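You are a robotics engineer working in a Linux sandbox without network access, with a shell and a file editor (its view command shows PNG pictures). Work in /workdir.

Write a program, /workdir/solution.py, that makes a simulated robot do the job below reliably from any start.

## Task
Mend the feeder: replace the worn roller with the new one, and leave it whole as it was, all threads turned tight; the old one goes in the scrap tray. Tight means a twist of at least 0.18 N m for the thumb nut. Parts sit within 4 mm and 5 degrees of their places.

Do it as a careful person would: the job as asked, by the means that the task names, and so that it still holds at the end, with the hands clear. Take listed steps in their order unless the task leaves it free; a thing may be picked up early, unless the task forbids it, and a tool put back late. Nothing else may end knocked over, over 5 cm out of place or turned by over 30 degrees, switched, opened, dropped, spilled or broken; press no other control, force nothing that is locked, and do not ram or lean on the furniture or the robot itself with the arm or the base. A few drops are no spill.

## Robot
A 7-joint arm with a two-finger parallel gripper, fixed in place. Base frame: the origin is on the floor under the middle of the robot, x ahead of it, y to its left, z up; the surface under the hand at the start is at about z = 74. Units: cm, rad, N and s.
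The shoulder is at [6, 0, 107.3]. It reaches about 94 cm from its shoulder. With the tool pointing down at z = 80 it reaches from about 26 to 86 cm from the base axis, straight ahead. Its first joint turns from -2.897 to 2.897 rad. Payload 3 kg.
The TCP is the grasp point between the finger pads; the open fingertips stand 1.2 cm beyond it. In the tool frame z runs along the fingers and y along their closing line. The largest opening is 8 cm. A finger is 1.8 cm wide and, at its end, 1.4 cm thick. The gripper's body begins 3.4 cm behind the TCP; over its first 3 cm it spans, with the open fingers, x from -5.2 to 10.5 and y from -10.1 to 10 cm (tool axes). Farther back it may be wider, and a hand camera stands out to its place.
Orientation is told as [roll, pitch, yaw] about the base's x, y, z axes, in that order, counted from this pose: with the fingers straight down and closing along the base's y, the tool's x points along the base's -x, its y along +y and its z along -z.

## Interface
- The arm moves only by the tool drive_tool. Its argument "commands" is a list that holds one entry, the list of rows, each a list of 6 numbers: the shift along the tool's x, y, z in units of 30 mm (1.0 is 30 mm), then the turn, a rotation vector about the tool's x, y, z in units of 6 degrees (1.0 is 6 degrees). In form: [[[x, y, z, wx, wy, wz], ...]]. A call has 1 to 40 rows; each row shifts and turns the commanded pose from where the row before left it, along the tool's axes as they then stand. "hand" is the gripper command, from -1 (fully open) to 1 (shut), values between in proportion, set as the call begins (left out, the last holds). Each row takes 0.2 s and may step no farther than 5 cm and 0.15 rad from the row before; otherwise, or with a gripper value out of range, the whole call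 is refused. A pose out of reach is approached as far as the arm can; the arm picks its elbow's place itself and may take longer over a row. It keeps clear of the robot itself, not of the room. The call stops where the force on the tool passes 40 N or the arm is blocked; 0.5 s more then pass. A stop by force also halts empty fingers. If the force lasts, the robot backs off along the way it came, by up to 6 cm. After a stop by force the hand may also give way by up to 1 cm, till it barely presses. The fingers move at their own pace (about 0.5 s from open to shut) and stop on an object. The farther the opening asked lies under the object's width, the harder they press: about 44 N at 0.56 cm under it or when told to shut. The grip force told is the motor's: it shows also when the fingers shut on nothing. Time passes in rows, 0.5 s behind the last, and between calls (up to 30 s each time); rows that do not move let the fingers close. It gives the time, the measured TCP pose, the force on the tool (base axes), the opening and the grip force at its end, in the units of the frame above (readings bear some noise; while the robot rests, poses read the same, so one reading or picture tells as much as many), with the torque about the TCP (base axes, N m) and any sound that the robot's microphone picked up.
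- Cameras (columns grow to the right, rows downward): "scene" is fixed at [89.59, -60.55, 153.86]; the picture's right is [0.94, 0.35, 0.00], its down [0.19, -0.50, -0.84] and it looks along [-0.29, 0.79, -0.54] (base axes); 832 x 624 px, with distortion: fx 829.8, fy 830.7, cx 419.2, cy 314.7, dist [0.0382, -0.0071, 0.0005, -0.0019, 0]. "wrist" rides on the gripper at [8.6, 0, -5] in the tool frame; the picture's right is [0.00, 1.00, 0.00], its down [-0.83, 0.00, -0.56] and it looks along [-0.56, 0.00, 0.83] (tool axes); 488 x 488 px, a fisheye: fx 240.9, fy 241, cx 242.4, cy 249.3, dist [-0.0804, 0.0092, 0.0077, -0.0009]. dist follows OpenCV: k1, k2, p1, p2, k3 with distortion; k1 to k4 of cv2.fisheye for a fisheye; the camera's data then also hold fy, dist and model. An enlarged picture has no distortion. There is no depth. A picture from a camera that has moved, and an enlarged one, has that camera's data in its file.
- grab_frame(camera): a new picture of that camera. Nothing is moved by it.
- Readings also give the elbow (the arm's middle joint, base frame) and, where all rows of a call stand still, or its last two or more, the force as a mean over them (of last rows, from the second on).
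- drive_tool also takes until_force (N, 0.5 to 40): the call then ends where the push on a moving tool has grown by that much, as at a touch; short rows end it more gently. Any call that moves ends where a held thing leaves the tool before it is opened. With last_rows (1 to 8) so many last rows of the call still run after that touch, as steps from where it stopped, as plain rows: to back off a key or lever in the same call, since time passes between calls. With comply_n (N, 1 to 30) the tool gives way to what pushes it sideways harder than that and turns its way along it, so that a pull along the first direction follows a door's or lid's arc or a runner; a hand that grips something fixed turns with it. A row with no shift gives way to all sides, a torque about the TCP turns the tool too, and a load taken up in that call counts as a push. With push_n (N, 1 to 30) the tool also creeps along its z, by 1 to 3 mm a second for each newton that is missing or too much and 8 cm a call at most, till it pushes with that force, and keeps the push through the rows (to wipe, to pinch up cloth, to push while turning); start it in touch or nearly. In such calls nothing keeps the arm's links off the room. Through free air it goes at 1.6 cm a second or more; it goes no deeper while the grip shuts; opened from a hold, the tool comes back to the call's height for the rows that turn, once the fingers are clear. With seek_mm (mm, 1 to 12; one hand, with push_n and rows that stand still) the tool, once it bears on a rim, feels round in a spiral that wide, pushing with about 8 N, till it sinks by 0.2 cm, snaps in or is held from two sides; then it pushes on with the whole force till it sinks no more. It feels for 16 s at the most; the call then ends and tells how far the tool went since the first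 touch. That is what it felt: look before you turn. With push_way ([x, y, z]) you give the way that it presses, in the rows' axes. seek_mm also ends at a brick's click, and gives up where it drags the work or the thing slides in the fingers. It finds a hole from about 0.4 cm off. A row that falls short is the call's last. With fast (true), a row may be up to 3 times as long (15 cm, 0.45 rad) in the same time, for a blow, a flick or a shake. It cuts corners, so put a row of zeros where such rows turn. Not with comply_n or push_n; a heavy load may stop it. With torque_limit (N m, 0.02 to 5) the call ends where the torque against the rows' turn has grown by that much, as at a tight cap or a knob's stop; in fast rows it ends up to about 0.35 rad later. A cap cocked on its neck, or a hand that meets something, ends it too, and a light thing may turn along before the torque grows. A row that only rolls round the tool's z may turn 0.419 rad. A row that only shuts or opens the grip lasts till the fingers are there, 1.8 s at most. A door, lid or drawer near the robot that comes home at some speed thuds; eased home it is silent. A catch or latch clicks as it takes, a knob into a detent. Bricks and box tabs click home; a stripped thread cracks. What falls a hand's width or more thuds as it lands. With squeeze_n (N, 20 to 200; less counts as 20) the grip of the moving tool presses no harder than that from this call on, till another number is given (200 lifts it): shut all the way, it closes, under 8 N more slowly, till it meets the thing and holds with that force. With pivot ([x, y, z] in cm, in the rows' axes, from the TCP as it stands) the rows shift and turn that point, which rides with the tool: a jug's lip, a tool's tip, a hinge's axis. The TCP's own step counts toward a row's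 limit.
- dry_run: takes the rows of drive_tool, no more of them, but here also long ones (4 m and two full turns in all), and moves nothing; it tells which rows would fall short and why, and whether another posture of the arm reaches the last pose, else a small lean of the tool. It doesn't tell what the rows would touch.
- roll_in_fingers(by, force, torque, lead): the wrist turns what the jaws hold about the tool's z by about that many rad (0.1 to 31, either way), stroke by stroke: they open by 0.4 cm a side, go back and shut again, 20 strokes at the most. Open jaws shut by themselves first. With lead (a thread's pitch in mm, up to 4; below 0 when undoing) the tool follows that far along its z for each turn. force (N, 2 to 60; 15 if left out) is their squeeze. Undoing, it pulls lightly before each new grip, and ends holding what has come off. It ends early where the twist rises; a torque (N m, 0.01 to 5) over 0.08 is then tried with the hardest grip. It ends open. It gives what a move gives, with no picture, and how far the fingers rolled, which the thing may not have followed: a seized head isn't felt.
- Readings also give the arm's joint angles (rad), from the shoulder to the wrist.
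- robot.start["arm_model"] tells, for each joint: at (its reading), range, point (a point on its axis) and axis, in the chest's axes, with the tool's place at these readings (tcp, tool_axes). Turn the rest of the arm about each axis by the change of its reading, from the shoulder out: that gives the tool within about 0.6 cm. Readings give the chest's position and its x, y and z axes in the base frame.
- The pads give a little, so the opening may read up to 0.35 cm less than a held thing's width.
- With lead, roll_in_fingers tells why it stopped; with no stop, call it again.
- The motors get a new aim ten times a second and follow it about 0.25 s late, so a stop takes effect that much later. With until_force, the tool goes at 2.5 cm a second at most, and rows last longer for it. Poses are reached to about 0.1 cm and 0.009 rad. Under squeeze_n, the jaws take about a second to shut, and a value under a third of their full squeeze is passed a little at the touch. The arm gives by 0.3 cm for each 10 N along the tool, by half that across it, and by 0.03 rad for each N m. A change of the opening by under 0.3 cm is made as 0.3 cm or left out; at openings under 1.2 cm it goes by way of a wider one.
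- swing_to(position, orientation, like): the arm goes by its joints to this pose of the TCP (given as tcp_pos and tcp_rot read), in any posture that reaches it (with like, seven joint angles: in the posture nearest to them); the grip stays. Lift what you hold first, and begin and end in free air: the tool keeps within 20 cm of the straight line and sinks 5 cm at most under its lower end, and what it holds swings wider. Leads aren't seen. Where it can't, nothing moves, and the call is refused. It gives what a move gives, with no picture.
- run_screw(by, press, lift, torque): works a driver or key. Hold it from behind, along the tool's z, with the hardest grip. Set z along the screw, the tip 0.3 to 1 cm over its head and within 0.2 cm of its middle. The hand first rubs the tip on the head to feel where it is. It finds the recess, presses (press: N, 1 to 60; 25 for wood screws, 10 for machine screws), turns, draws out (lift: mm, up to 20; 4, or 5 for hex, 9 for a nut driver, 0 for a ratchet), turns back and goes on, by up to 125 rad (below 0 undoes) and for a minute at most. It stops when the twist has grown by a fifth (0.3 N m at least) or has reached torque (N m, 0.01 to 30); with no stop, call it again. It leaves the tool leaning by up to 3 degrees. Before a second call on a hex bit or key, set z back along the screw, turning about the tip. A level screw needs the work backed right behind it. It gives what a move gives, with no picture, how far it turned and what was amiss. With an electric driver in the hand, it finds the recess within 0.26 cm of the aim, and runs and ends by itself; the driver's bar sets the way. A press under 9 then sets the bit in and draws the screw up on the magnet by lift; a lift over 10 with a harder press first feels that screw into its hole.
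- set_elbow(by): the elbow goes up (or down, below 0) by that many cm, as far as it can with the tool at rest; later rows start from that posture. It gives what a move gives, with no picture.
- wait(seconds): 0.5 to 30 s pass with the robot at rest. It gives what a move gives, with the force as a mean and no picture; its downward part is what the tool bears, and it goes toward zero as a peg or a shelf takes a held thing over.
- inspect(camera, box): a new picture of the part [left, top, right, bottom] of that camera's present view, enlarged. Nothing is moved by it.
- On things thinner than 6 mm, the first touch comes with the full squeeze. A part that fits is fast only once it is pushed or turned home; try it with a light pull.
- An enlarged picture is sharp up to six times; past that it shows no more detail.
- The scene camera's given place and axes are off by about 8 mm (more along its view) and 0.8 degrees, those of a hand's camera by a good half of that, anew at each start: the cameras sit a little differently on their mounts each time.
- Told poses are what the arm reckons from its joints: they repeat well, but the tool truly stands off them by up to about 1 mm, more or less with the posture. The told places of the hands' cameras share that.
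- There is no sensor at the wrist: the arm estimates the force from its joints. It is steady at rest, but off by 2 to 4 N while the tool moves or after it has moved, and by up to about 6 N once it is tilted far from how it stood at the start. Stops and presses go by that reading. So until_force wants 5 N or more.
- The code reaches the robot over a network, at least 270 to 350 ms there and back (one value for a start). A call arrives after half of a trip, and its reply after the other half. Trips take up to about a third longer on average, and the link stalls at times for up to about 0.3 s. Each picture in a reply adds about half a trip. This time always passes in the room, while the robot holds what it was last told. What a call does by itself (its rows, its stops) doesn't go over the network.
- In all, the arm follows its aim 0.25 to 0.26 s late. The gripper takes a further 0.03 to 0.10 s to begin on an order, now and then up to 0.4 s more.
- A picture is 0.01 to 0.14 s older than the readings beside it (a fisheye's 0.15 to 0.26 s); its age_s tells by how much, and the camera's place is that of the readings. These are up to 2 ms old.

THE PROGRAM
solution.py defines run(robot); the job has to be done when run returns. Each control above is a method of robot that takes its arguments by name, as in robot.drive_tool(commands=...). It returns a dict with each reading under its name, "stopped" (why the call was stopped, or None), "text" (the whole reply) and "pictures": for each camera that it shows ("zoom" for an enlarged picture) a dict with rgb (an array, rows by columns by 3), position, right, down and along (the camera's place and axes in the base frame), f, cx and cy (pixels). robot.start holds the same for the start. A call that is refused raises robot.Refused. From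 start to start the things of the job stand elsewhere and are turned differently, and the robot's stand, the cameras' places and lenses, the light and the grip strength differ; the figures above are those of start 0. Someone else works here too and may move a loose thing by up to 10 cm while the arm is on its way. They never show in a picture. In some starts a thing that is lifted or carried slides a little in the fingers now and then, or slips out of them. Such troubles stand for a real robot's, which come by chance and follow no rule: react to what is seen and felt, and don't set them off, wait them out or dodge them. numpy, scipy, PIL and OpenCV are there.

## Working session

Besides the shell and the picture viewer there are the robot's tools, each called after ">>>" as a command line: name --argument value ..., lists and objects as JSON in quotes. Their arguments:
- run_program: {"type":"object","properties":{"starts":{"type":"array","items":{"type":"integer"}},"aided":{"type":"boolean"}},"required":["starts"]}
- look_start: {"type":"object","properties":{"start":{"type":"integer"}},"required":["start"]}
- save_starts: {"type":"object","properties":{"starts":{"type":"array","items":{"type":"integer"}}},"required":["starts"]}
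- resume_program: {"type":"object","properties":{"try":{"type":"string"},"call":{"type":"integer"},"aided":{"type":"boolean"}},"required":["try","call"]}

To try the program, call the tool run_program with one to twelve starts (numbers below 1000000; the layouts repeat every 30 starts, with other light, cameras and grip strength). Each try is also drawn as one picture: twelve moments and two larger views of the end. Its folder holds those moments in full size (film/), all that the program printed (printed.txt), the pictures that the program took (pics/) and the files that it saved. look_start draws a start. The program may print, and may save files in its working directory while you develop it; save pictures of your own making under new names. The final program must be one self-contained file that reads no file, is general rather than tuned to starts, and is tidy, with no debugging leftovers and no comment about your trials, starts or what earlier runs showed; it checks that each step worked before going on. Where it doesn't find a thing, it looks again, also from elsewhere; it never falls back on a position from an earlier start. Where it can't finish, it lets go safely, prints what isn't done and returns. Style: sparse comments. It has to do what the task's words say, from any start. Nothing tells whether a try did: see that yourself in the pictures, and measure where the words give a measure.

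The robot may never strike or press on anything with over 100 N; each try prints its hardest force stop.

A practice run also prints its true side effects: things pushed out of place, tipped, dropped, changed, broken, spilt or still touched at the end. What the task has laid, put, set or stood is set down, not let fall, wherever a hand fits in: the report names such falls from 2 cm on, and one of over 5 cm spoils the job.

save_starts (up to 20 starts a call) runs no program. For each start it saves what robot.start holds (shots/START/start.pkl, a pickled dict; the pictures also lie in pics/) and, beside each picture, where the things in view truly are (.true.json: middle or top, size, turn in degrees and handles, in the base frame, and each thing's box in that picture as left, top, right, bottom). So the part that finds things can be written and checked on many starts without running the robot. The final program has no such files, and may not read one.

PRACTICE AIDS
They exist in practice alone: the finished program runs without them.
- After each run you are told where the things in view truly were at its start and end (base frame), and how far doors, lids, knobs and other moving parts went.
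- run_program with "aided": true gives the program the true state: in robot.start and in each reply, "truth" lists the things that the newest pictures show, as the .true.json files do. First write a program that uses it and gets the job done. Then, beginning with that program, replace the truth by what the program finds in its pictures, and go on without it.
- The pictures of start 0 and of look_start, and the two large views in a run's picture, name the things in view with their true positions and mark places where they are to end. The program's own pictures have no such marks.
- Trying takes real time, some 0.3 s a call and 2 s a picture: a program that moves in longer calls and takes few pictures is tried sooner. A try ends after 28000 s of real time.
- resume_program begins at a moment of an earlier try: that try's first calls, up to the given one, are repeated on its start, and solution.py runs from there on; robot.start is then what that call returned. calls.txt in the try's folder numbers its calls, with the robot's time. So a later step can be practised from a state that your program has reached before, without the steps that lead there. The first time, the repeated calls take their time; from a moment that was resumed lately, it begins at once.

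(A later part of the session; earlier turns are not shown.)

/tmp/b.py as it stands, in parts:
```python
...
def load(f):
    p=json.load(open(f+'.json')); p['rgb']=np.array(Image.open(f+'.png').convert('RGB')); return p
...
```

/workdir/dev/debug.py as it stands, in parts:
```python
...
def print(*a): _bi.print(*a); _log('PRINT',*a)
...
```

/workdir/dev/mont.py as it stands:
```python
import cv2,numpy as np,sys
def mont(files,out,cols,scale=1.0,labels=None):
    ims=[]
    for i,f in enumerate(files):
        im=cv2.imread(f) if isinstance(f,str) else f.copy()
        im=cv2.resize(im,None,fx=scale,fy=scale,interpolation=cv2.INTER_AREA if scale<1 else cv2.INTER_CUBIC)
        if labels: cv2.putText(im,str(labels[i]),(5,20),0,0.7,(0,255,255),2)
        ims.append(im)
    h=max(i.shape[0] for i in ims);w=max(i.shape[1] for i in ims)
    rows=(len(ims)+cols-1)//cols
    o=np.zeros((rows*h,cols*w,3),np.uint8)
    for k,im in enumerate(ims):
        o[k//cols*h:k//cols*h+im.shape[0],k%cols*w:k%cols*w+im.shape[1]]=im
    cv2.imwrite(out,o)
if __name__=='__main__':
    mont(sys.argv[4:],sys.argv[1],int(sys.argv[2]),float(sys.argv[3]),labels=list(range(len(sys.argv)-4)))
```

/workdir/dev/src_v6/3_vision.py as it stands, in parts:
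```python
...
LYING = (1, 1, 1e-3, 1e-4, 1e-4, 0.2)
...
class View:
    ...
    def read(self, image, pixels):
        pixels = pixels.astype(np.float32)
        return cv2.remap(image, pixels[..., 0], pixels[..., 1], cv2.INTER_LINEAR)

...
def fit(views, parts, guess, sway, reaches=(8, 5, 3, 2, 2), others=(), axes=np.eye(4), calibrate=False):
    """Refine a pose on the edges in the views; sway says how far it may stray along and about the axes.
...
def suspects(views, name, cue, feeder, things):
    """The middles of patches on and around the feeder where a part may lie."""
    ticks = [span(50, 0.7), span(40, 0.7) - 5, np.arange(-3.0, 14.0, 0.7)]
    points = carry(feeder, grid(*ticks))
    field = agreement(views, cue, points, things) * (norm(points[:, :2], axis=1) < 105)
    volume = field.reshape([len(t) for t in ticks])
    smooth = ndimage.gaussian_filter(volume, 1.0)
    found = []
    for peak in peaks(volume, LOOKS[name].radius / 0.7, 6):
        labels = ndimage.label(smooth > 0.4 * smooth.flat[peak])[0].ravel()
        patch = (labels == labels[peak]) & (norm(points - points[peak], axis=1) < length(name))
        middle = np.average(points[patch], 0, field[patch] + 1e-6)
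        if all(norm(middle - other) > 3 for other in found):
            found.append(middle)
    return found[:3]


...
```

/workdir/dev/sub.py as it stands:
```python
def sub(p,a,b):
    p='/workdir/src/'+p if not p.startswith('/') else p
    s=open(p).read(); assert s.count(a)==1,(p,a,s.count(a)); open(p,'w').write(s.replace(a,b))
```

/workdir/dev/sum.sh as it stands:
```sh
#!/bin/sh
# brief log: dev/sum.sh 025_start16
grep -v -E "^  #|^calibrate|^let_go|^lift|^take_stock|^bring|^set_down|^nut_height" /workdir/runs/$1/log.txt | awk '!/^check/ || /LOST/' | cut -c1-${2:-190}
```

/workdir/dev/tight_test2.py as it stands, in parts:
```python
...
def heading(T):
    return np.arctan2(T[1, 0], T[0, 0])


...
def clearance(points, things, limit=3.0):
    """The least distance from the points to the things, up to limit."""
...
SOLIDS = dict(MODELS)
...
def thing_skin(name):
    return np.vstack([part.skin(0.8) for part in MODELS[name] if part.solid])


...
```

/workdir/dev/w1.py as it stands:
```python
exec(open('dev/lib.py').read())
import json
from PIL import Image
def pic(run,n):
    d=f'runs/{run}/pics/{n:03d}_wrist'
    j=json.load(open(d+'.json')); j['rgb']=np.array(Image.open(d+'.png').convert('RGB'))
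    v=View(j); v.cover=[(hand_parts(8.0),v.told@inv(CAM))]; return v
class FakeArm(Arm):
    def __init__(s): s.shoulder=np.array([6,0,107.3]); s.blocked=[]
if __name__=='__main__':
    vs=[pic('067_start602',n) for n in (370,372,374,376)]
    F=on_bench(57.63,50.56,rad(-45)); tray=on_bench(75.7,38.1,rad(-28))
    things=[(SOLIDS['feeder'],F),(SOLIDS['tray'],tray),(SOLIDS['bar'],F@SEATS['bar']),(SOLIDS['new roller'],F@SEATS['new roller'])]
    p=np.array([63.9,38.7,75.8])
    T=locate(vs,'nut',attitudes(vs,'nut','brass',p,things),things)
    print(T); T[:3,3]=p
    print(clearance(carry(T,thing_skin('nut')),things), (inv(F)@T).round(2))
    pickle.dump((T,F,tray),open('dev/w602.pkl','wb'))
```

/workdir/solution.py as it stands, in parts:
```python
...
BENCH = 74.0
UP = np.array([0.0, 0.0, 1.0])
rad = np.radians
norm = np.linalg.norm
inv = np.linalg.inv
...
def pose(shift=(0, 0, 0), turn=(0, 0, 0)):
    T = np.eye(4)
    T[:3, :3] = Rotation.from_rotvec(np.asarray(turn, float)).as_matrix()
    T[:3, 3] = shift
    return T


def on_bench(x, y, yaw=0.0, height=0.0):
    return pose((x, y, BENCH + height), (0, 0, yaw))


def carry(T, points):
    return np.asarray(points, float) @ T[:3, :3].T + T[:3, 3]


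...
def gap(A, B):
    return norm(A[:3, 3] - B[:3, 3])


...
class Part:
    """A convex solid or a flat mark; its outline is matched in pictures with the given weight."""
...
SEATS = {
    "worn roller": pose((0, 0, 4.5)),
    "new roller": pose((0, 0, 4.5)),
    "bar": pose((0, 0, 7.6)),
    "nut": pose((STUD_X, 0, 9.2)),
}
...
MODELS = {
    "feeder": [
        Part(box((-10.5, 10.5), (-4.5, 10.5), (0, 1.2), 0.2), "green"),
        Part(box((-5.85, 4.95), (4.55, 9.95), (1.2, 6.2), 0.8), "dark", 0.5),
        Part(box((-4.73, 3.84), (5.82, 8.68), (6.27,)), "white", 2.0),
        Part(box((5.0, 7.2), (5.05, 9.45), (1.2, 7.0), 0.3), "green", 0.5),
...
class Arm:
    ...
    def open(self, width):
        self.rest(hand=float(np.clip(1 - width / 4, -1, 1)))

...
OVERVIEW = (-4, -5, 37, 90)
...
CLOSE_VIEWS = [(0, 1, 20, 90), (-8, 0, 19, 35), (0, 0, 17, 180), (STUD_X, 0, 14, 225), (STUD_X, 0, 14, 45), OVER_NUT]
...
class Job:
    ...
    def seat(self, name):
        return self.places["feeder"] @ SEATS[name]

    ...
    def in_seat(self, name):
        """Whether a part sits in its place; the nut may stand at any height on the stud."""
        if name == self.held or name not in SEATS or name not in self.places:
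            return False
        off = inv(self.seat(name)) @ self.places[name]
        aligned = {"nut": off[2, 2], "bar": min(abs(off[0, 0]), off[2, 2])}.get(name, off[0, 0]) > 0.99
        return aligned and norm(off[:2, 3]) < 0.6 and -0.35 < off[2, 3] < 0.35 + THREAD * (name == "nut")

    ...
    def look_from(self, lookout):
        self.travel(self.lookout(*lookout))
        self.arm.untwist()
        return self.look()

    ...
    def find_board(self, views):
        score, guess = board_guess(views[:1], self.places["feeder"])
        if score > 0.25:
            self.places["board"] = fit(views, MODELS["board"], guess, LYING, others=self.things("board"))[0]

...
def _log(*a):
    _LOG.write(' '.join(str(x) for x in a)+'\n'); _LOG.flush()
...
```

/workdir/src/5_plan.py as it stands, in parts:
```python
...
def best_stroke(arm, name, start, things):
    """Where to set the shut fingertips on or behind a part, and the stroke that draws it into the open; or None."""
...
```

```bash
cd /workdir && sh dev/sum.sh 073_start602 | head -90
```

```text
survey
search tray [21.32  3.93  0.  ] x[-0.96 -0.28 -0.  ] z[-0.  0.  1.] 
search cradle [-24.13   4.25  -0.  ] x[-0.99  0.16 -0.  ] z[-0.  0.  1.] 
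suspects new roller [[-11.82 -16.     2.62] [-16.49 -35.25  13.1 ] [ 10.06  17.71   6.97]] 0.3s 
locate new roller #35 [-11.83 -15.93   1.96] x[ 0.94  0.33 -0.  ] z[-0.07  0.2   0.98] ev 0.93 of 20 6.6s 
search new roller [-11.83 -15.93   1.96] x[ 0.94  0.33 -0.  ] z[-0.07  0.2   0.98] 
take_off nut
unscrew
feel nut share 0.84 best 0.84 of 1 tool-in-thing [-0.02 -0.03  0.51] z[-0. -0. -1.] at [ 8.8  -0.07 11.73] x[ 0.71 -0.71  0.  ] z[0. 0. 1.]
park
lose nut
PRINT Trying to take the thumb nut off: the nut slipped out of the fingers.
suspects nut [[ -2.46  17.55   7.33] [  2.44  20.1   11.75] [-45.6  -41.48   6.82]] 0.8s 
locate nut #77 None ev 0.72 of 28 7.4s 
locate nut #85 None ev 0.68 of 18 4.9s 
locate nut #93 None ev 0.0 of 18 5.2s 
locate nut #101 None ev 0.0 of 20 6.7s 
locate nut #109 None ev 0.0 of 19 6.5s 
search nut None 
take_off nut
PRINT Trying to take the thumb nut off: the nut was not found.
suspects nut [[ -2.42  17.55   7.33] [  2.47  20.13  11.77] [-44.06 -39.96   8.5 ]] 0.8s 
locate nut #128 None ev 0.62 of 28 8.6s 
locate nut #136 None ev 0.83 of 28 8.6s 
locate nut #144 None ev 0.0 of 18 5.8s 
locate nut #152 None ev 0.38 of 20 8.8s 
locate nut #160 None ev 0.0 of 19 5.5s 
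search nut None 
take_off nut
PRINT Trying to take the thumb nut off: the nut was not found.
suspects nut [[ -2.43  17.53   7.34] [  2.51  20.21  11.75] [-43.42 -39.51   8.59]] 0.8s 
locate nut #180 None ev 0.73 of 28 7.2s 
locate nut #188 None ev 0.68 of 28 6.4s 
locate nut #196 None ev 0.0 of 18 5.1s 
locate nut #204 None ev 0.31 of 20 5.2s 
locate nut #212 None ev 0.0 of 29 7.9s 
search nut None 
take_off nut
PRINT Trying to take the thumb nut off: the nut was not found.
suspects nut [[ -2.41  17.56   7.3 ] [  2.47  20.12  11.79] [-44.9  -40.64   7.85]] 0.8s 
locate nut #231 None ev 0.72 of 18 5.0s 
locate nut #239 None ev 0.6 of 18 4.8s 
locate nut #247 None ev 0.0 of 18 5.2s 
locate nut #255 None ev 0.0 of 30 8.0s 
locate nut #263 None ev 0.0 of 19 5.0s 
search nut None 
take_off nut
PRINT Trying to take the thumb nut off: the nut was not found.
suspects nut [[ -2.41  17.57   7.31] [  2.51  20.22  11.72] [-44.97 -40.74   7.54]] 0.8s 
locate nut #282 None ev 0.72 of 28 7.2s 
locate nut #290 [ 2.65 21.85 10.97] x[ 0.66  0.76 -0.01] z[ 0.25 -0.23 -0.94] ev 0.95 of 28 7.3s 
search nut [ 2.65 21.85 10.97] x[ 0.66  0.76 -0.01] z[ 0.25 -0.23 -0.94] 
plan nut None 0.4s
take_off nut
plan nut None 0.4s
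take_off bar
pick bar
plan bar cost 0.0 at [0.   0.   2.15] z [ 0. -0. -1.] open 4.2 tool [-0.    0.    9.75] lean 0 w 0.85 1.3s
feel bar share 0.71 best 0.71 of 1 tool-in-thing [-0.05  0.06  2.25] z[ 0.01 -0.   -1.  ] at [ 0.06 -0.07 11.62] x[ 1. -0. -0.] z[ 0. -0.  1.]
park
feel bar share 0.67 best 0.67 of 1 tool-in-thing [-0.06  0.06  2.2 ] z[ 0.01 -0.   -1.  ] at [ 11.96 -12.93   3.7 ] x[ 1.  0. -0.] z[ 0. -0.  1.]
plan nut None 0.3s
scrap
pick worn roller
plan worn roller cost 1.4 at [-0.06  0.    0.6 ] z [ 0.1  -0.   -0.99] open 4.7 tool [-0.06 -0.07  5.09] lean 9 w 0.85 0.6s
feel worn roller share 0.55 best 0.56 of 37 tool-in-thing [-0.01  0.04  0.68] z[ 0.11  0.   -0.99] at [-0.01  0.09 11.36] x[ 1.   -0.   -0.01] z[ 0.01 -0.12  0.99]
feel worn roller share 0.45 best 0.46 of 37 tool-in-thing [0.04 0.06 0.69] z[ 0.11  0.   -0.99] at [20.99  3.81  6.41] x[0.96 0.27 0.01] z[ 0.03 -0.12  0.99]
plan nut None 0.3s
refit new roller
pick new roller
plan new roller cost 0.6 at [-0.06  0.    0.6 ] z [ 0.1  -0.   -0.99] open 6.4 tool [-11.86 -16.04   2.55] lean 9 w 1.01 0.1s
plan new roller cost 0.6 at [-0.06  0.    0.6 ] z [ 0.1  -0.   -0.99] open 6.4 tool [-11.92 -16.     2.55] lean 9 w 1.00 0.1s
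feel new roller share 0.82 best 0.82 of 1 tool-in-thing [-0.06  0.09  0.69] z[ 0.1   0.   -0.99] at [-11.94 -15.97   3.45] x[ 0.94  0.33 -0.  ] z[ 0.04 -0.11  0.99]
feel new roller share 0.81 best 0.81 of 1 tool-in-thing [-0.11  0.08  0.66] z[ 0.1   0.   -0.99] at [ 0.01  0.06 10.32] x[ 1.   -0.    0.01] z[-0.01 -0.12  0.99]
feel new roller share 0.77 best 0.77 of 1 tool-in-thing [-0.15  0.04  0.59] z[ 0.1   0.   -0.99] at [0.12 0.04 4.51] x[ 1.  0. -0.] z[ 0.   -0.12  0.99]
plan nut None 0.3s
refit bar
pick bar
plan bar cost 0.0 at [0.   0.   2.15] z [ 0. -0. -1.] open 4.2 tool [ 11.91 -12.98   2.85] lean 0 w 1.05 0.0s
plan bar cost 0.0 at [0.   0.   2.15] z [ 0. -0. -1.] open 4.2 tool [ 11.9  -13.01   2.85] lean 0 w 1.05 0.0s
feel bar share 0.75 best 0.75 of 1 tool-in-thing [-0.12  0.02  2.17] z[ 0.01 -0.   -1.  ] at [ 11.96 -13.1    2.06] x[ 1.   -0.   -0.01] z[ 0.01 -0.    1.  ]
feel bar share 0.75 best 0.75 of 1 tool-in-thing [-0.05  0.06  2.15] z[ 0.01 -0.   -1.  ] at [-0.05 -0.03 11.51] x[1. 0. 0.] z[-0. -0.  1.]
feel bar share 0.76 best 0.76 of 1 tool-in-thing [-0.1   0.05  2.16] z[ 0.01 -0.   -1.  ] at [0.08 0.05 7.56] x[ 1. -0. -0.] z[ 0. -0.  1.]
plan nut None 0.3s
screw_on
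refit nut
pick nut
plan nut None 0.3s
draw_out nut
lose nut
```

View /workdir/runs/073_start602/film.png

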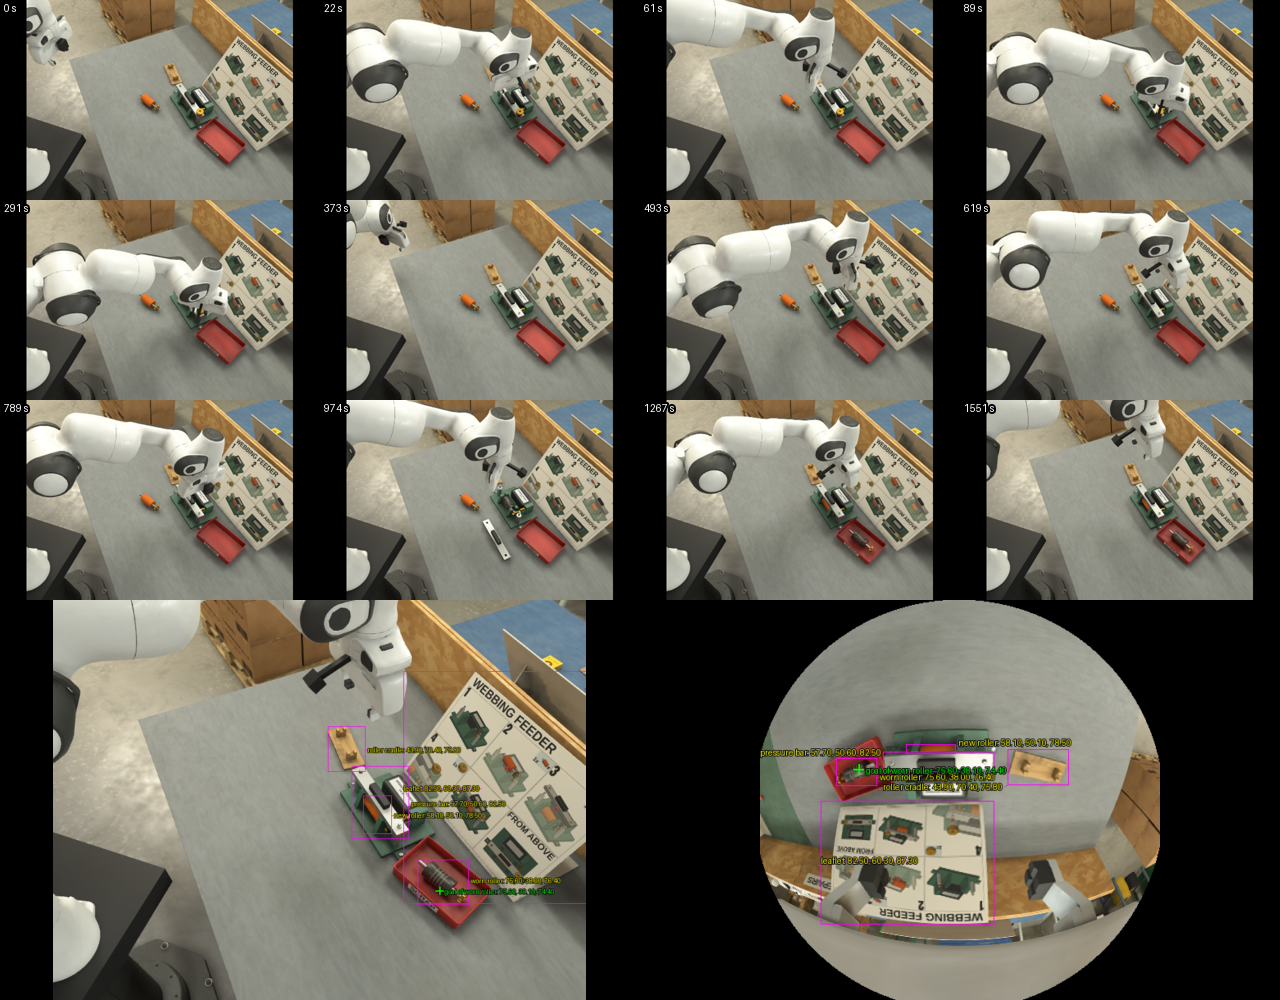

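```bash
cd /workdir && grep -n -B16 -A6 "the nut slipped" runs/073_start602/log.txt | cut -c1-230; grep -n -A60 "^draw_out" runs/073_start602/log.txt | grep -v "^.*#" | cut -c1-200 | head -30; grep -n -B12 -A3 "nut slipped" runs/073_start520/log.txt | cut -c1-230
```

```text
76-check nut shown 0.88 share 0.81 res 0.89 [8.8  0.   9.98] x[ 1. -0. -0.] z[0. 0. 1.] rival [0.81][0.89]  
77-nut_height 0.78
78-  #51 t293.1 drive 1  -> [ 8.77 -0.   10.5 ] lean 0 w 0.18 F[-0.4, -0.4, 0.0] Mz 0.05 w4.76 g0.2 J[ 0.5  0.8  0.3  1.4 -0.2  0.9 -0.8]  
79-  #52 t294.9 drive 4 {'hand': 1.0} -> [ 8.8  -0.05 10.47] lean 0 w 0.18 F[-1.7, -0.4, -0.1] Mz 0.04 w3.06 g36.0 J[ 0.5  0.8  0.3  1.4 -0.2  0.9 -0.8]  
80-  #53 t296.6 drive 4 {'until_force': 10} -> [ 8.77 -0.06 11.32] lean 0 w 0.18 F[-1.6, 0.2, 0.3] Mz 0.0 w3.06 g36.5 J[ 0.5  0.8  0.3  1.4 -0.2  0.9 -0.8]  
81-lift nut
82-  #54 t298.1 drive 3 {'until_force': 18} -> [ 8.76 -0.07 12.24] lean 0 w 0.18 F[-0.3, -0.3, -0.7] Mz 0.0 w3.06 g36.2 J[ 0.5  0.8  0.3  1.4 -0.2  0.9 -0.8]  
83-  #55 pic wrist
84-feel nut share 0.84 best 0.84 of 1 tool-in-thing [-0.02 -0.03  0.51] z[-0. -0. -1.] at [ 8.8  -0.07 11.73] x[ 0.71 -0.71  0.  ] z[0. 0. 1.]
85-park
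86-bring
87-  #56 t300.5 drive 3  -> [ 8.92 -6.54 11.99] lean 0 w 0.07 F[-0.1, -1.6, -0.1] Mz 0.09 w0.0 g27.7 J[ 0.4  0.6  0.3  1.8 -0.2  0.8 -0.7] stopped in row 3: the held thing left the tool; the commande 
88-lose nut
89-let_go
90-  #57 t302.5 drive 4 {'hand': 0.05} -> [ 8.92 -6.54 11.99] lean 0 w 0.07 F[-0.5, -1.5, 0.3] Mz 0.09 w3.8 g0.0 J[ 0.4  0.6  0.3  1.8 -0.2  0.8 -0.7]  ['heard: thud, thud']
91-  #58 t305.3 drive 10 {'until_force': 12} -> [ 8.91 -6.65 16.99] lean 0 w 0.07 F[-1.3, 0.1, 0.2] Mz 0.08 w3.8 g0.2 J[ 0.4  0.5  0.3  1.8 -0.2  0.9 -0.7]  
92:PRINT Trying to take the thumb nut off: the nut slipped out of the fingers.
93-take_stock
94-  #59 t307.2 drive 4 {'hand': -1.0} -> [ 8.91 -6.64 16.98] lean 0 w 0.07 F[-1.4, 0.1, 0.3] Mz 0.09 w7.96 g0.0 J[ 0.4  0.5  0.3  1.8 -0.2  0.9 -0.7]  
95-  #60 t310.0 drive 9  -> [-4.06 -4.96 37.  ] lean 0 w -0.77 F[-0.8, -0.6, -0.3] Mz 0.01 w7.96 g0.0 J[ 0.6  0.4  0.3  1.5 -0.1  1.3  0.1]  
96-  #61 pic wrist
97-  #62 t313.7 drive 11  -> [-17.96  -5.01  27.94] lean 0 w -1.84 F[-0.3, -1.2, 0.8] Mz 0.04 w7.96 g0.0 J[ 0.9  0.5  0.2  1.5 -0.1  1.1  1.2]  
98-  #63 pic wrist
605:draw_out nut
606-lose nut
607-PRINT Trying to screw the thumb nut on tight: the hand cannot get at the nut.
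608-take_stock
620-check worn roller shown 1.00 share 0.55 res 0.68 [21.09  3.57  2.4 ] x[0.96 0.28 0.  ] z[ 0.03 -0.12  0.99] rival [0.55][0.46, 0.58, 0.68, 0.46, 0.58]  
621-check tray shown 0.88 share 0.82 res 0.99 [21.4   3.99  0.  ] x[-0.96 -0.28 -0.  ] z[-0.  0.  1.] rival [0.82][0.97, 0.99, 0.97]  
622-check cradle shown 1.00 share 0.86 res 1.00 [-23.81   4.3   -0.  ] x[-0.99  0.17 -0.  ] z[-0.  0.  1.] rival [0.86][0.98, 0.99, 1.0, 0.98, 0.99]  
623-suspects nut [[ -2.49  17.54   7.34] [  2.52  20.21  11.76] [-47.15 -41.8    7.24]] 0.8s 
642-search nut [ 2.61 21.82 11.06] x[ 0.61  0.79 -0.02] z[ 0.15 -0.14 -0.98] 
643-plan nut None 0.4s
644-screw_on
645-refit nut
646-pick nut
647-plan nut None 0.3s
648:draw_out nut
649-lose nut
650-PRINT Trying to screw the thumb nut on tight: the hand cannot get at the nut.
651-take_stock
664-check worn roller shown 1.00 share 0.54 res 0.68 [21.1   3.56  2.4 ] x[0.96 0.28 0.  ] z[ 0.03 -0.12  0.99] rival [0.53][0.47, 0.56, 0.68, 0.47, 0.56]  
665-check tray shown 0.88 share 0.81 res 0.99 [21.42  3.99  0.  ] x[-0.96 -0.28 -0.  ] z[-0.  0.  1.] rival [0.81][0.97, 0.99, 0.97]  
666-check cradle shown 1.00 share 0.85 res 1.00 [-23.81   4.3   -0.  ] x[-0.99  0.17 -0.  ] z[-0.  0.  1.] rival [0.85][0.98, 1.0, 1.0, 0.98, 1.0]  
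667-suspects nut [[ -2.5   17.55   7.32] [  2.44  20.12  11.72] [-46.9  -41.91   7.1 ]] 0.7s 
686-search nut [ 2.6  21.77 11.17] x[0.56 0.82 0.11] z[ 0.29 -0.08 -0.95] 
687-plan nut None 0.3s
688-screw_on
689-refit nut
690-pick nut
691-plan nut None 0.3s
692:draw_out nut
693-lose nut
323-  #207 t596.1 drive 13 {'until_force': 8.0} -> [  8.95 -13.05   1.43] lean 0 w 0.13 F[0.6, -0.6, 2.2] Mz -0.16 w5.52 g0.0 J[ 0.   0.6 -0.3  2.2  0.4  0.4 -1.2]  
324-  #208 t597.9 drive 4 {'hand': 1.0} -> [  8.95 -13.07   1.43] lean 0 w 0.13 F[0.7, -0.4, 2.0] Mz -0.19 w3.12 g35.1 J[ 0.   0.6 -0.3  2.2  0.4  0.4 -1.2]  
325-lift nut
326-  #209 t599.7 drive 4 {'until_force': 18} -> [  9.01 -13.13   2.95] lean 0 w 0.13 F[-0.8, -0.3, -1.3] Mz -0.32 w3.12 g35.4 J[ 0.   0.6 -0.3  2.2  0.4  0.4 -1.2]  
327-  #210 pic wrist
328-feel nut share 0.87 best 0.87 of 1 tool-in-thing [ 0.06 -0.03  0.54] z[ 0.01 -0.   -1.  ] at [  9.   -13.06   2.41] x[ 0.63 -0.78 -0.01] z[ 0.01 -0.    1.  ]
329-bring
330-  #211 t602.2 drive 5  -> [ 8.91 -7.9   9.53] lean 0 w 0.05 F[1.0, 0.8, 0.9] Mz -0.19 w0.0 g25.5 J[ 0.1  0.5 -0.4  2.   0.3  0.6 -1.1] stopped in row 4: the held thing left the tool; the commande 
331-lose nut
332-let_go
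333-  #212 t604.0 drive 4 {'hand': 0.05} -> [ 8.92 -7.91  9.53] lean 0 w 0.05 F[1.0, 0.6, 1.0] Mz -0.19 w3.8 g0.1 J[ 0.1  0.5 -0.4  2.   0.3  0.6 -1.1]  
334-  #213 t607.1 drive 11 {'until_force': 12} -> [ 8.93 -7.97 14.49] lean 0 w 0.05 F[1.3, 0.2, -0.6] Mz -0.23 w3.8 g0.0 J[ 0.2  0.4 -0.4  2.1  0.2  0.7 -1. ]  
335:PRINT Trying to screw the thumb nut on tight: the nut slipped out of the fingers.
336-take_stock
337-  #214 t608.9 drive 4 {'hand': -1.0} -> [ 8.93 -7.97 14.48] lean 0 w 0.05 F[1.2, 0.0, -0.5] Mz -0.21 w7.96 g0.1 J[ 0.1  0.4 -0.4  2.1  0.2  0.7 -1. ]  
338-  #215 t611.5 drive 9  -> [-3.96 -5.09 36.95] lean 0 w -0.77 F[0.2, -1.7, -0.3] Mz -0.24 w7.96 g0.0 J[ 0.4  0.2 -0.4  1.8  0.1  1.2 -0.1]  
```

```bash
cd /workdir && ls runs/067_start610 runs/059_start520 | head -40; tail -3 runs/067_start610/calls.txt | cut -c1-200; tail -2 runs/059_start520/calls.txt | cut -c1-200; tail -2 runs/067_start602/calls.txt | cut -c1-200; cat dev/lib.py | head -30; wc -c dev/tight_test2.py; tail -50 dev/tight_test2.py | cut -c1-200
```

```text
runs/059_start520:
calls.txt
film
film.png
pics
printed.txt
solution.py

runs/067_start610:
calls.txt
film
film.png
pics
printed.txt
solution.py
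256 736.0 s drive_tool
257 736.4 s grab_frame
258 746.1 s drive_tool
245 711.2 s grab_frame
246 720.6 s drive_tool
340 922.6 s grab_frame
341 933.5 s drive_tool
import glob,pickle,sys,os,re,time
for f in sorted(glob.glob('/workdir/src/*.py')): exec(compile(open(f).read(),f,'exec'))
sys.path.insert(0,'/workdir/dev')
from mont import mont
CAM=np.eye(4); CAM[:3]=np.c_[[0,1,0],[-0.8269,0,-0.5622],[-0.5622,0,0.8269],[8.55,0,-5.0]]
def ldview(f,mount=None,width=8.0):
    r=pickle.load(open(f,'rb')); p=list(r['pictures'].values())[0]
    v=View(p,mount); v.truth={t['name']:t for t in r.get('truth',[]) if 'centre' in t}
    if 'wrist' in r['pictures']: v.cover=[(hand_parts(width),v.told@inv(CAM))]
    return v
def true_feeder(t):
    c=np.array(t['centre'][:2]); y=rad(t['yaw']); Rm=np.array([[np.cos(y),np.sin(y)],[-np.sin(y),np.cos(y)]])
    q=np.round(Rm@c*2)/2; c2=Rm.T@q
    assert norm(c2-c)<0.1,(c,c2)
    return on_bench(*c2,y)
def placed(parts,T):
    return [Part(carry(T,p.corners),p.colour,p.weight) for p in parts]
def draw(view,things,scale=3,crop=None,matches=False):
    im=cv2.resize(view.lens['rgb'][:,:,::-1],None,fx=scale,fy=scale,interpolation=cv2.INTER_CUBIC)
    for parts,T in things:
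        eye=carry(inv(T),view.camera[:3,3])
        for p in parts:
            pts,_=p.outline(eye,2.0/view.lens['f'])
            if not len(pts): continue
            w=carry(T,pts); ok=~view.hidden(w,things,p)
            for x,y in view.project(w[ok]): cv2.circle(im,(int((x+.5)*scale*16-8),int((y+.5)*scale*16-8)),12,(255,0,255),-1,cv2.LINE_AA,4)
    if crop is not None: im=im[int(crop[1]*scale):int(crop[3]*scale),int(crop[0]*scale):int(crop[2]*scale)]
    return im
def whole(): return WHOLE_FEEDER
np.set_printoptions(suppress=True,linewidth=200)
72467 dev/tight_test2.py
                self.let_go(8.0)
            if "feeder" in self.places:
                self.travel(self.lookout(*OVERVIEW))


def run(robot):
    job = Job(robot)
    steps = [
        ("find the feeder", job.survey),
        ("take the thumb nut off", lambda: job.take_off("nut")),
        ("take the pressure bar off", lambda: job.take_off("bar")),
        ("lay the worn roller in the scrap tray", job.scrap),
        ("fit the new roller", lambda: job.refit("new roller")),
        ("put the pressure bar back", lambda: job.refit("bar")),
        ("screw the thumb nut on tight", job.screw_on),
    ]
    setbacks = 0
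    while steps and setbacks < 6:
        text, step = steps[0]
        try:
            if step != job.survey:
                job.prepare()
            step()
            steps, setbacks = steps[1:], 0
        except Exception as trouble:
            print(f"Trying to {text}: {trouble}.")
            setbacks += 1
    try:
        job.withdraw()
    except Exception as trouble:
        print(f"Withdrawing: {trouble}.")
    print("Not done: " + "; ".join(text for text, _ in steps) + "." if steps else "The feeder is mended.")


def run(robot):
    class R:
        start=dict(robot.drive_tool(commands=[[[0.0]*6]]),**{"chest position":[0,0,107.3],"arm_model":{"point":[[6,0,0]]}})
        def __getattr__(s,n): return getattr(robot,n)
    a=Arm(R())
    def nut():
        t=[t for t in robot.grab_frame(camera='wrist')['truth'] if t['name']=='thumb nut' and 'centre' in t]
        return t[0]
    n=nut(); print('end',n['yaw'],n['centre'])
    T=upright(np.array(n['centre'])+UP*0.5, heading(a.pose@DOWN)+rad(50))
    a.open(NUT_OPENING); a.move(raised(T,6),3,0.1); a.ease(T)
    for tq in (0.18,0.2,0.3,0.45):
        r=robot.roll_in_fingers(by=1.0,lead=1.25,force=40,torque=tq); a.note(r); a.aim=a.pose
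        print(tq,r['stopped'],[l for l in r['text'].splitlines() if 'rolled' in l],nut()['yaw'])
        a.open(NUT_OPENING); a.move(T,3,0.1)
    a.move(raised(T,6))
```

```bash
cd /workdir && python3 - <<'E'
exec(open('dev/sub.py').read())
sub('3_vision.py','''        if all(norm(middle - other) > 3 for other in found):
            found.append(middle)
''','''        borne = middle[2] < BENCH + 6 or (np.abs(carry(inv(feeder), middle)[:2]) < (16, 12)).all()
        if borne and all(norm(middle - other) > 3 for other in found):
            found.append(middle)
''')
E
cat > dev/mid.py <<'E'


# ==== mid-job harness (dev only)
def _mid_survey(self):
    r=self.robot; F=on_bench(_F[0],_F[1],rad(_F[2])); self.places={'feeder':F}
    self.arm.open(8.0)
    views=[self.look_from(OVERVIEW)]; self.overview=views[0]
    r.grab_frame(camera='scene')
    for n,t in (('bar',_TR['pressure bar']),('worn roller',_TR['worn roller']),('new roller',_TR.get('new roller'))):
        if t is None: continue
        T=pose(t['centre'],UP*rad(t['yaw']))@pose((0,0,-0.9) if n=='bar' else (-0.5,0,0))
        if n!='new roller' or gap(T,self.seat(n))<1: self.places[n]=T
    for n in ('bar','new roller'):
        if self.in_seat(n): self.places[n]=self.seat(n)
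    parts=MODELS['feeder']+[Part(carry(SEATS[n],p.corners),p.colour,p.weight) for n in ('bar','new roller') if self.in_seat(n) for p in MODELS[n]]
    for l in CLOSE_VIEWS:
        views.append(self.look_from(l)); self.places['feeder'],sh=fit(views,parts,self.places['feeder'],LYING,(12,8,5,3,2),calibrate=True)
    _log('mid calib',sh,self.places['feeder'][:3,3])
    self.find_board(views[:3])
    self.lost={n:None for n in ('tray','cradle','new roller','nut') if n not in self.places}
Job.survey=_mid_survey
Job.take_off=lambda s,n:None
_run2=run
def run(robot):
    class R:
        start=dict(robot.start,**{"chest position":[0,0,107.3],"arm_model":{"point":[[6,0,0]]}})
        Refused=robot.Refused
        def __getattr__(s,n): return getattr(robot,n)
    R.start={**robot.drive_tool(commands=[[[0.0]*6]]),**{"chest position":[0,0,107.3],"arm_model":{"point":[[6,0,0]]},'pictures':robot.grab_frame(camera='wrist')['pictures']}}
    _run2(R())
E
cat > dev/mid.sh <<'E'
#!/bin/sh
cd /workdir; ./build.sh; echo "_F=($1)" >> solution.py; cat dev/mid.py >> solution.py
E
sh dev/mid.sh "71.5,-5,-90"
```

```text
(no output)
```

>>> resume_program --try "067_start610" --call 258 --aided true

```text
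start 610: the program ran to its end; ended at 1172 s after 180 calls; force stops 0; side effects: none; picture: runs/074_start610/film.png
truly, at the start (base frame, cm): new roller middle [88.0, 24.8, 76.0], turned -85.0 degrees; pressure bar middle [71.5, -5.0, 82.5], turned -90.0 degrees; thumb nut middle [71.5, -13.8, 83.2], turned -90.0 degrees; worn roller middle [71.5, -5.5, 78.5], turned -90.0 degrees; scrap tray top [76.0, -31.7, 74.4], turned -78.0 degrees
truly, at the end (base frame, cm): new roller middle [94.0, 26.2, 76.0], turned 72.0 degrees; pressure bar middle [50.6, 0.9, 75.6], turned -90.0 degrees; thumb nut middle [58.4, -14.0, 74.9], turned -105.0 degrees; worn roller middle [76.3, -31.9, 76.4], turned -78.0 degrees; scrap tray top [76.0, -31.7, 74.4], turned -78.0 degrees; roller cradle middle [62.9, 11.4, 75.8], turned -100.0 degrees; leaflet middle [97.3, -5.8, 87.3], turned -88.0 degrees
Trying to fit the new roller: the hand cannot get at the new roller.
Trying to fit the new roller: the hand cannot get at the new roller.
Trying to fit the new roller: the hand cannot get at the new roller.
Trying to fit the new roller: the hand cannot get at the new roller.
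Trying to fit the new roller: the hand cannot get at the new roller.
Trying to fit the new roller: the hand cannot get at the new roller.
Not done: fit the new roller; put the pressure bar back; screw the thumb nut on tight.
```

```bash
cd /workdir && sh dev/sum.sh 074_start610 | head -30; grep -A10 "^draw_out" runs/074_start610/log.txt | cut -c1-220 | head -40
```

```text
mid calib 0.7856151711378354 [71.71 -4.85 74.  ]
search tray [26.98  4.6  -0.  ] x[-0.98 -0.21  0.  ] z[ 0. -0.  1.] TRUE [26.85  4.3   1.7 ] yaw 12 tilt 0 z [74.0, 77.5]
search cradle [-16.33  -8.6    0.  ] x[-0.98  0.18  0.  ] z[ 0. -0.  1.] TRUE [-16.24  -8.81   1.8 ] yaw -10 tilt 0 z [74.0, 77.6]
suspects new roller [[-30.55  21.94   3.04] [ 31.81   4.8    4.18]] 0.3s TRUE [-31.05  22.28   2.  ] yaw 162 tilt 41 z [73.2, 78.8]
locate new roller #36 [-30.66  22.23   2.14] x[-0.95  0.32 -0.01] z[0.18 0.54 0.82] ev 0.94 of 20 4.0s TRUE [-31.05  22.28   2.  ] yaw 162 tilt 41 z [73.2, 78.8]
search new roller [-30.66  22.23   2.14] x[-0.95  0.32 -0.01] z[0.18 0.54 0.82] TRUE [-31.05  22.28   2.  ] yaw 162 tilt 41 z [73.2, 78.8]
suspects nut [[  9.1  -13.03   1.55]] 0.6s TRUE [  9.16 -13.3    0.9 ] yaw -15 tilt 0 z [74.0, 75.8]
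locate nut #44 [  9.07 -13.05   0.89] x[ 0.24 -0.97 -0.02] z[ 0.02 -0.02  1.  ] ev 0.96 of 18 4.9s TRUE [  9.16 -13.3    0.9 ] yaw -15 tilt 0 z [74.0, 75.8]
search nut [  9.07 -13.05   0.89] x[ 0.24 -0.97 -0.02] z[ 0.02 -0.02  1.  ] TRUE [  9.16 -13.3    0.9 ] yaw -15 tilt 0 z [74.0, 75.8]
scrap
refit new roller
pick new roller
plan new roller None 0.4s
draw_out new roller
lose new roller
PRINT Trying to fit the new roller: the hand cannot get at the new roller.
suspects new roller [[-30.58  22.01   3.  ] [ 32.08   5.13   4.01]] 0.3s TRUE [-31.05  22.28   2.  ] yaw 162 tilt 41 z [73.2, 78.8]
locate new roller #97 [-30.65  22.31   2.06] x[-0.95  0.32 -0.01] z[0.03 0.12 0.99] ev 0.95 of 22 4.6s TRUE [-31.05  22.28   2.  ] yaw 162 tilt 41 z [73.2, 78.8]
search new roller [-30.65  22.31   2.06] x[-0.95  0.32 -0.01] z[0.03 0.12 0.99] TRUE [-31.05  22.28   2.  ] yaw 162 tilt 41 z [73.2, 78.8]
refit new roller
pick new roller
plan new roller None 0.3s
draw_out new roller
lose new roller
PRINT Trying to fit the new roller: the hand cannot get at the new roller.
suspects new roller [[-30.48  21.98   3.07] [ 32.16   4.91   4.07]] 0.4s TRUE [-31.05  22.28   2.  ] yaw 162 tilt 41 z [73.2, 78.8]
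locate new roller #117 [-30.65  22.32   2.03] x[-0.95  0.32 -0.01] z[0.03 0.14 0.99] ev 0.95 of 22 4.6s TRUE [-31.05  22.28   2.  ] yaw 162 tilt 41 z [73.2, 78.8]
search new roller [-30.65  22.32   2.03] x[-0.95  0.32 -0.01] z[0.03 0.14 0.99] TRUE [-31.05  22.28   2.  ] yaw 162 tilt 41 z [73.2, 78.8]
refit new roller
pick new roller
draw_out new roller
lose new roller
PRINT Trying to fit the new roller: the hand cannot get at the new roller.
take_stock
  #79 t925.3 drive 4 {'hand': -1.0} -> [ 0.01 -8.   26.01] lean 0 w 1.64 F[-0.4, -2.8, 0.5] Mz -0.15 w8.01 g0.1 J[-0.2  0.2  0.1  2.  -0.   0.9 -2.4]  
  #80 t930.2 drive 20  -> [-3.98 -5.   37.02] lean 0 w -0.78 F[0.7, -0.1, 0.3] Mz -0.09 w8.01 g0.0 J[-0.   0.2  0.   1.8 -0.   1.2 -0. ]  
  #81 pic wrist
  #82 t933.8 drive 11  -> [-18.01  -5.06  27.94] lean 0 w -1.85 F[-1.6, 0.4, 0.0] Mz -0.09 w8.01 g0.1 J[ 0.2  0.3  0.   1.8 -0.   1.   1.1]  
  #83 pic wrist
  #84 t937.8 drive 13  -> [ -0.05 -19.92  25.94] lean 0 w -0.69 F[-0.5, -0.2, -0.1] Mz -0.1 w8.01 g0.1 J[-0.  -0.2 -0.1  2.5 -0.   0.9 -0.1]  
  #85 pic wrist
--
draw_out new roller
lose new roller
PRINT Trying to fit the new roller: the hand cannot get at the new roller.
take_stock
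  #98 t972.9 drive 4 {'hand': -1.0} -> [-29.04   7.11  14.01] lean 0 w -2.13 F[1.0, -1.8, -1.1] Mz -0.09 w8.01 g0.0 J[ 0.6  1.  -0.4  1.1  0.4  1.1  1.2]  
  #99 t976.8 drive 15  -> [-4.11 -4.96 37.05] lean 0 w -0.77 F[-1.1, -0.1, -1.6] Mz -0.04 w8.01 g0.2 J[ 0.5  0.2 -0.5  1.8  0.1  1.2 -0.1]  
  #100 t978.7 swing   -> [-4.04 -4.89 37.05] lean 0 w -0.77 F[1.4, 0.0, 0.3] Mz -0.09 w8.01 g0.0 J[-0.   0.2 -0.   1.8  0.   1.2 -0. ]  
  #101 pic wrist
  #102 t982.4 drive 11  -> [-18.07  -5.09  28.01] lean 0 w -1.85 F[-0.9, 0.1, -0.1] Mz -0.21 w8.01 g0.1 J[ 0.2  0.3  0.   1.9 -0.   1.   1.1]  
  #103 pic wrist
  #104 t986.4 drive 13  -> [  0.04 -19.99  26.15] lean 0 w -0.69 F[0.8, 1.0, 0.0] Mz -0.17 w8.01 g0.1 J[ 0.  -0.2 -0.1  2.5 -0.   0.8 -0.1]  
--
draw_out new roller
lose new roller
PRINT Trying to fit the new roller: the hand cannot get at the new roller.
take_stock
  #118 t1021.5 drive 4 {'hand': -1.0} -> [-28.95   7.1   14.03] lean 0 w -2.13 F[0.0, -0.5, 0.9] Mz -0.09 w8.01 g0.1 J[ 0.6  1.  -0.5  1.1  0.4  1.1  1.2]  
  #119 t1025.4 drive 15  -> [-4.06 -4.99 37.08] lean 0 w -0.78 F[0.3, 0.9, 1.1] Mz -0.07 w8.01 g0.1 J[ 0.5  0.2 -0.5  1.8  0.1  1.2 -0.1]  
  #120 t1027.4 swing   -> [-4.04 -5.   37.07] lean 0 w -0.78 F[1.1, -0.8, 0.2] Mz -0.19 w8.01 g0.0 J[-0.   0.2  0.   1.8 -0.   1.2 -0. ]  
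  #121 pic wrist
  #122 t1031.1 drive 11  -> [-18.03  -4.98  28.08] lean 0 w -1.86 F[0.9, -0.7, 0.0] Mz -0.08 w8.01 g0.1 J[ 0.2  0.3  0.   1.9 -0.   1.   1.1]  
  #123 pic wrist
  #124 t1035.1 drive 13  -> [ -0.01 -20.02  26.05] lean 0 w -0.69 F[-0.3, 0.3, 0.0] Mz -0.09 w8.01 g0.0 J[ 0.  -0.2 -0.1  2.5 -0.   0.9 -0.1]  
--
draw_out new roller
lose new roller
PRINT Trying to fit the new roller: the hand cannot get at the new roller.
take_stock
```

```bash
cd /workdir && cat > dev/w4.py <<'E'
exec(open('dev/w1.py').read().split("if __name__")[0])
arm=FakeArm()
d=pickle.load(open('runs/074_start610/v081.pkl','rb'))
P=d['places']; F=P['feeder']
print({k:(v[:3,3].round(1),round(np.degrees(heading(v)))) for k,v in P.items()})
T=F@pose((-30.65,22.31,2.06),UP*np.arctan2(0.32,-0.95))
print(T[:3,3],norm(T[:3,3]-arm.shoulder))
things=[(SOLIDS[k],v) for k,v in P.items()]
for th in (things,[]):
    b=best_stroke(arm,'new roller',T,th); print(b)
print(clearance(carry(T,thing_skin('new roller')),things,10))
E
python3 dev/w4.py; python3 - <<'E'
import pickle,glob
d=pickle.load(open('/workdir/shots/610/start.pkl','rb')) if glob.glob('/workdir/shots/610') else None
print(d and (d['chest position'],d['arm_model']['point'][:2]))
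for s in sorted(glob.glob('/workdir/shots/*/start.pkl'))[:60]:
    d=pickle.load(open(s,'rb')); print(s.split('/')[-2],d['chest position'],d['arm_model']['point'][:2],end=' | ')
E
```

```text
{'feeder': (array([71.7, -4.8, 74. ]), -90), 'bar': (array([50.9,  1.1, 74.7]), -90), 'worn roller': (array([ 76.3, -31.2,  76.4]), -77), 'board': (array([88.3, -6. , 74. ]), -88), 'tray': (array([ 76.3, -31.6,  74. ]), 102), 'cradle': (array([63.1, 11.5, 74. ]), 80), 'nut': (array([ 58.7, -13.9,  74.9]), 178)}
[94.026231   25.7956226  76.05896593] 96.90218624823882
None
(array([[ 0.29034937, -0.65261835,  0.6998475 , 92.90038161],
       [-0.95692071, -0.19801779,  0.21234809, 22.82248902],
       [-0.        , -0.7313537 , -0.68199836, 79.80961573],
       [ 0.        ,  0.        ,  0.        ,  1.        ]]), array([-4.82962913, -1.29409523,  0.        ]))
4.917678386101549
None
0 [-0.0, 0.03, 107.31] [[6.0, 0.0, 0.0], [6.0, 0.0, 0.0]] | 1 [-0.01, 0.01, 107.31] [[6.0, 0.0, 0.0], [6.0, 0.0, 0.0]] | 10 [0.01, -0.02, 107.3] [[6.0, 0.0, 0.0], [6.0, 0.0, 0.0]] | 11 [0.01, 0.01, 107.3] [[6.0, 0.0, 0.0], [6.0, 0.0, 0.0]] | 12 [-0.0, 0.01, 107.31] [[6.0, 0.0, 0.0], [6.0, 0.0, 0.0]] | 13 [-0.02, -0.01, 107.3] [[6.0, 0.0, 0.0], [6.0, 0.0, 0.0]] | 14 [0.01, -0.02, 107.29] [[6.0, 0.0, 0.0], [6.0, 0.0, 0.0]] | 15 [-0.0, 0.01, 107.3] [[6.0, 0.0, 0.0], [6.0, 0.0, 0.0]] | 16 [0.0, 0.0, 107.3] [[6.0, 0.0, 0.0], [6.0, 0.0, 0.0]] | 17 [0.03, -0.01, 107.29] [[6.0, 0.0, 0.0], [6.0, 0.0, 0.0]] | 18 [-0.0, 0.01, 107.29] [[6.0, 0.0, 0.0], [6.0, 0.0, 0.0]] | 19 [0.02, -0.0, 107.3] [[6.0, 0.0, 0.0], [6.0, 0.0, 0.0]] | 2 [-0.01, 0.01, 107.28] [[6.0, 0.0, 0.0], [6.0, 0.0, 0.0]] | 20 [0.0, 0.01, 107.29] [[6.0, 0.0, 0.0], [6.0, 0.0, 0.0]] | 21 [-0.0, 0.01, 107.31] [[6.0, 0.0, 0.0], [6.0, 0.0, 0.0]] | 22 [-0.0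, 0.02, 107.3] [[6.0, 0.0, 0.0], [6.0, 0.0, 0.0]] | 23 [-0.02, 0.02, 107.29] [[6.0, 0.0, 0.0], [6.0, 0.0, 0.0]] | 24 [0.0, 0.01, 107.28] [[6.0, 0.0, 0.0], [6.0, 0.0, 0.0]] | 25 [0.03, 0.01, 107.3] [[6.0, 0.0, 0.0], [6.0, 0.0, 0.0]] | 26 [0.01, -0.01, 107.31] [[6.0, 0.0, 0.0], [6.0, 0.0, 0.0]] | 27 [0.02, 0.02, 107.3] [[6.0, 0.0, 0.0], [6.0, 0.0, 0.0]] | 28 [0.0, 0.0, 107.31] [[6.0, 0.0, 0.0], [6.0, 0.0, 0.0]] | 29 [0.02, -0.02, 107.3] [[6.0, 0.0, 0.0], [6.0, 0.0, 0.0]] | 3 [0.01, 0.01, 107.3] [[6.0, 0.0, 0.0], [6.0, 0.0, 0.0]] | 30 [-0.01, -0.0, 107.3] [[6.0, 0.0, 0.0], [6.0, 0.0, 0.0]] | 31 [-0.0, -0.01, 107.31] [[6.0, 0.0, 0.0], [6.0, 0.0, 0.0]] | 311 [-0.0, -0.01, 107.3] [[6.0, 0.0, 0.0], [6.0, 0.0, 0.0]] | 32 [0.0, -0.01, 107.29] [[6.0, 0.0, 0.0], [6.0, 0.0, 0.0]] | 326 [0.0, 0.01, 107.28] [[6.0, 0.0, 0.0], [6.0, 0.0, 0.0]] | 33 [0.0, 0.02, 107.3] [[6.0, 0.0, 0.0], [6.0, 0.0, 0.0]] | 34 [0.0, 0.0, 107.3] [[6.0, 0.0, 0.0], [6.0, 0.0, 0.0]] | 341 [0.03, 0.01, 107.29] [[6.0, 0.0, 0.0], [6.0, 0.0, 0.0]] | 35 [0.01, 0.01, 107.31] [[6.0, 0.0, 0.0], [6.0, 0.0, 0.0]] | 356 [-0.0, 0.01, 107.29] [[6.0, 0.0, 0.0], [6.0, 0.0, 0.0]] | 36 [-0.03, -0.01, 107.3] [[6.0, 0.0, 0.0], [6.0, 0.0, 0.0]] | 37 [0.0, -0.0, 107.31] [[6.0, 0.0, 0.0], [6.0, 0.0, 0.0]] | 371 [-0.0, 0.01, 107.3] [[6.0, 0.0, 0.0], [6.0, 0.0, 0.0]] | 38 [0.01, -0.01, 107.29] [[6.0, 0.0, 0.0], [6.0, 0.0, 0.0]] | 386 [-0.0, 0.0, 107.3] [[6.0, 0.0, 0.0], [6.0, 0.0, 0.0]] | 39 [0.0, -0.0, 107.31] [[6.0, 0.0, 0.0], [6.0, 0.0, 0.0]] | 4 [-0.01, -0.01, 107.29] [[6.0, 0.0, 0.0], [6.0, 0.0, 0.0]] | 401 [0.01, 0.0, 107.29] [[6.0, 0.0, 0.0], [6.0, 0.0, 0.0]] | 416 [0.0, -0.02, 107.31] [[6.0, 0.0, 0.0], [6.0, 0.0, 0.0]] | 431 [-0.01, -0.0, 107.3] [[6.0, 0.0, 0.0], [6.0, 0.0, 0.0]] | 446 [0.01, -0.01, 107.31] [[6.0, 0.0, 0.0], [6.0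, 0.0, 0.0]] | 461 [0.0, 0.0, 107.3] [[6.0, 0.0, 0.0], [6.0, 0.0, 0.0]] | 476 [0.0, -0.0, 107.31] [[6.0, 0.0, 0.0], [6.0, 0.0, 0.0]] | 491 [0.0, 0.01, 107.29] [[6.0, 0.0, 0.0], [6.0, 0.0, 0.0]] | 5 [0.01, -0.01, 107.29] [[6.0, 0.0, 0.0], [6.0, 0.0, 0.0]] | 506 [-0.01, -0.0, 107.31] [[6.0, 0.0, 0.0], [6.0, 0.0, 0.0]] | 521 [-0.01, -0.01, 107.29] [[6.0, 0.0, 0.0], [6.0, 0.0, 0.0]] | 536 [-0.0, 0.01, 107.29] [[6.0, 0.0, 0.0], [6.0, 0.0, 0.0]] | 551 [0.0, -0.02, 107.29] [[6.0, 0.0, 0.0], [6.0, 0.0, 0.0]] | 566 [0.01, 0.0, 107.3] [[6.0, 0.0, 0.0], [6.0, 0.0, 0.0]] | 581 [-0.0, 0.01, 107.3] [[6.0, 0.0, 0.0], [6.0, 0.0, 0.0]] | 596 [-0.01, -0.01, 107.3] [[6.0, 0.0, 0.0], [6.0, 0.0, 0.0]] | 6 [-0.01, -0.01, 107.3] [[6.0, 0.0, 0.0], [6.0, 0.0, 0.0]] | 7 [0.0, 0.0, 107.28] [[6.0, 0.0, 0.0], [6.0, 0.0, 0.0]] | 8 [0.01, 0.03, 107.3] [[6.0, 0.0, 0.0], [6.0, 0.0, 0.0]] | 9 [-0.01, 0.0, 107.3] [[6.0, 0.0, 0.0], [6.0, 0.0, 0.0]] | 
```

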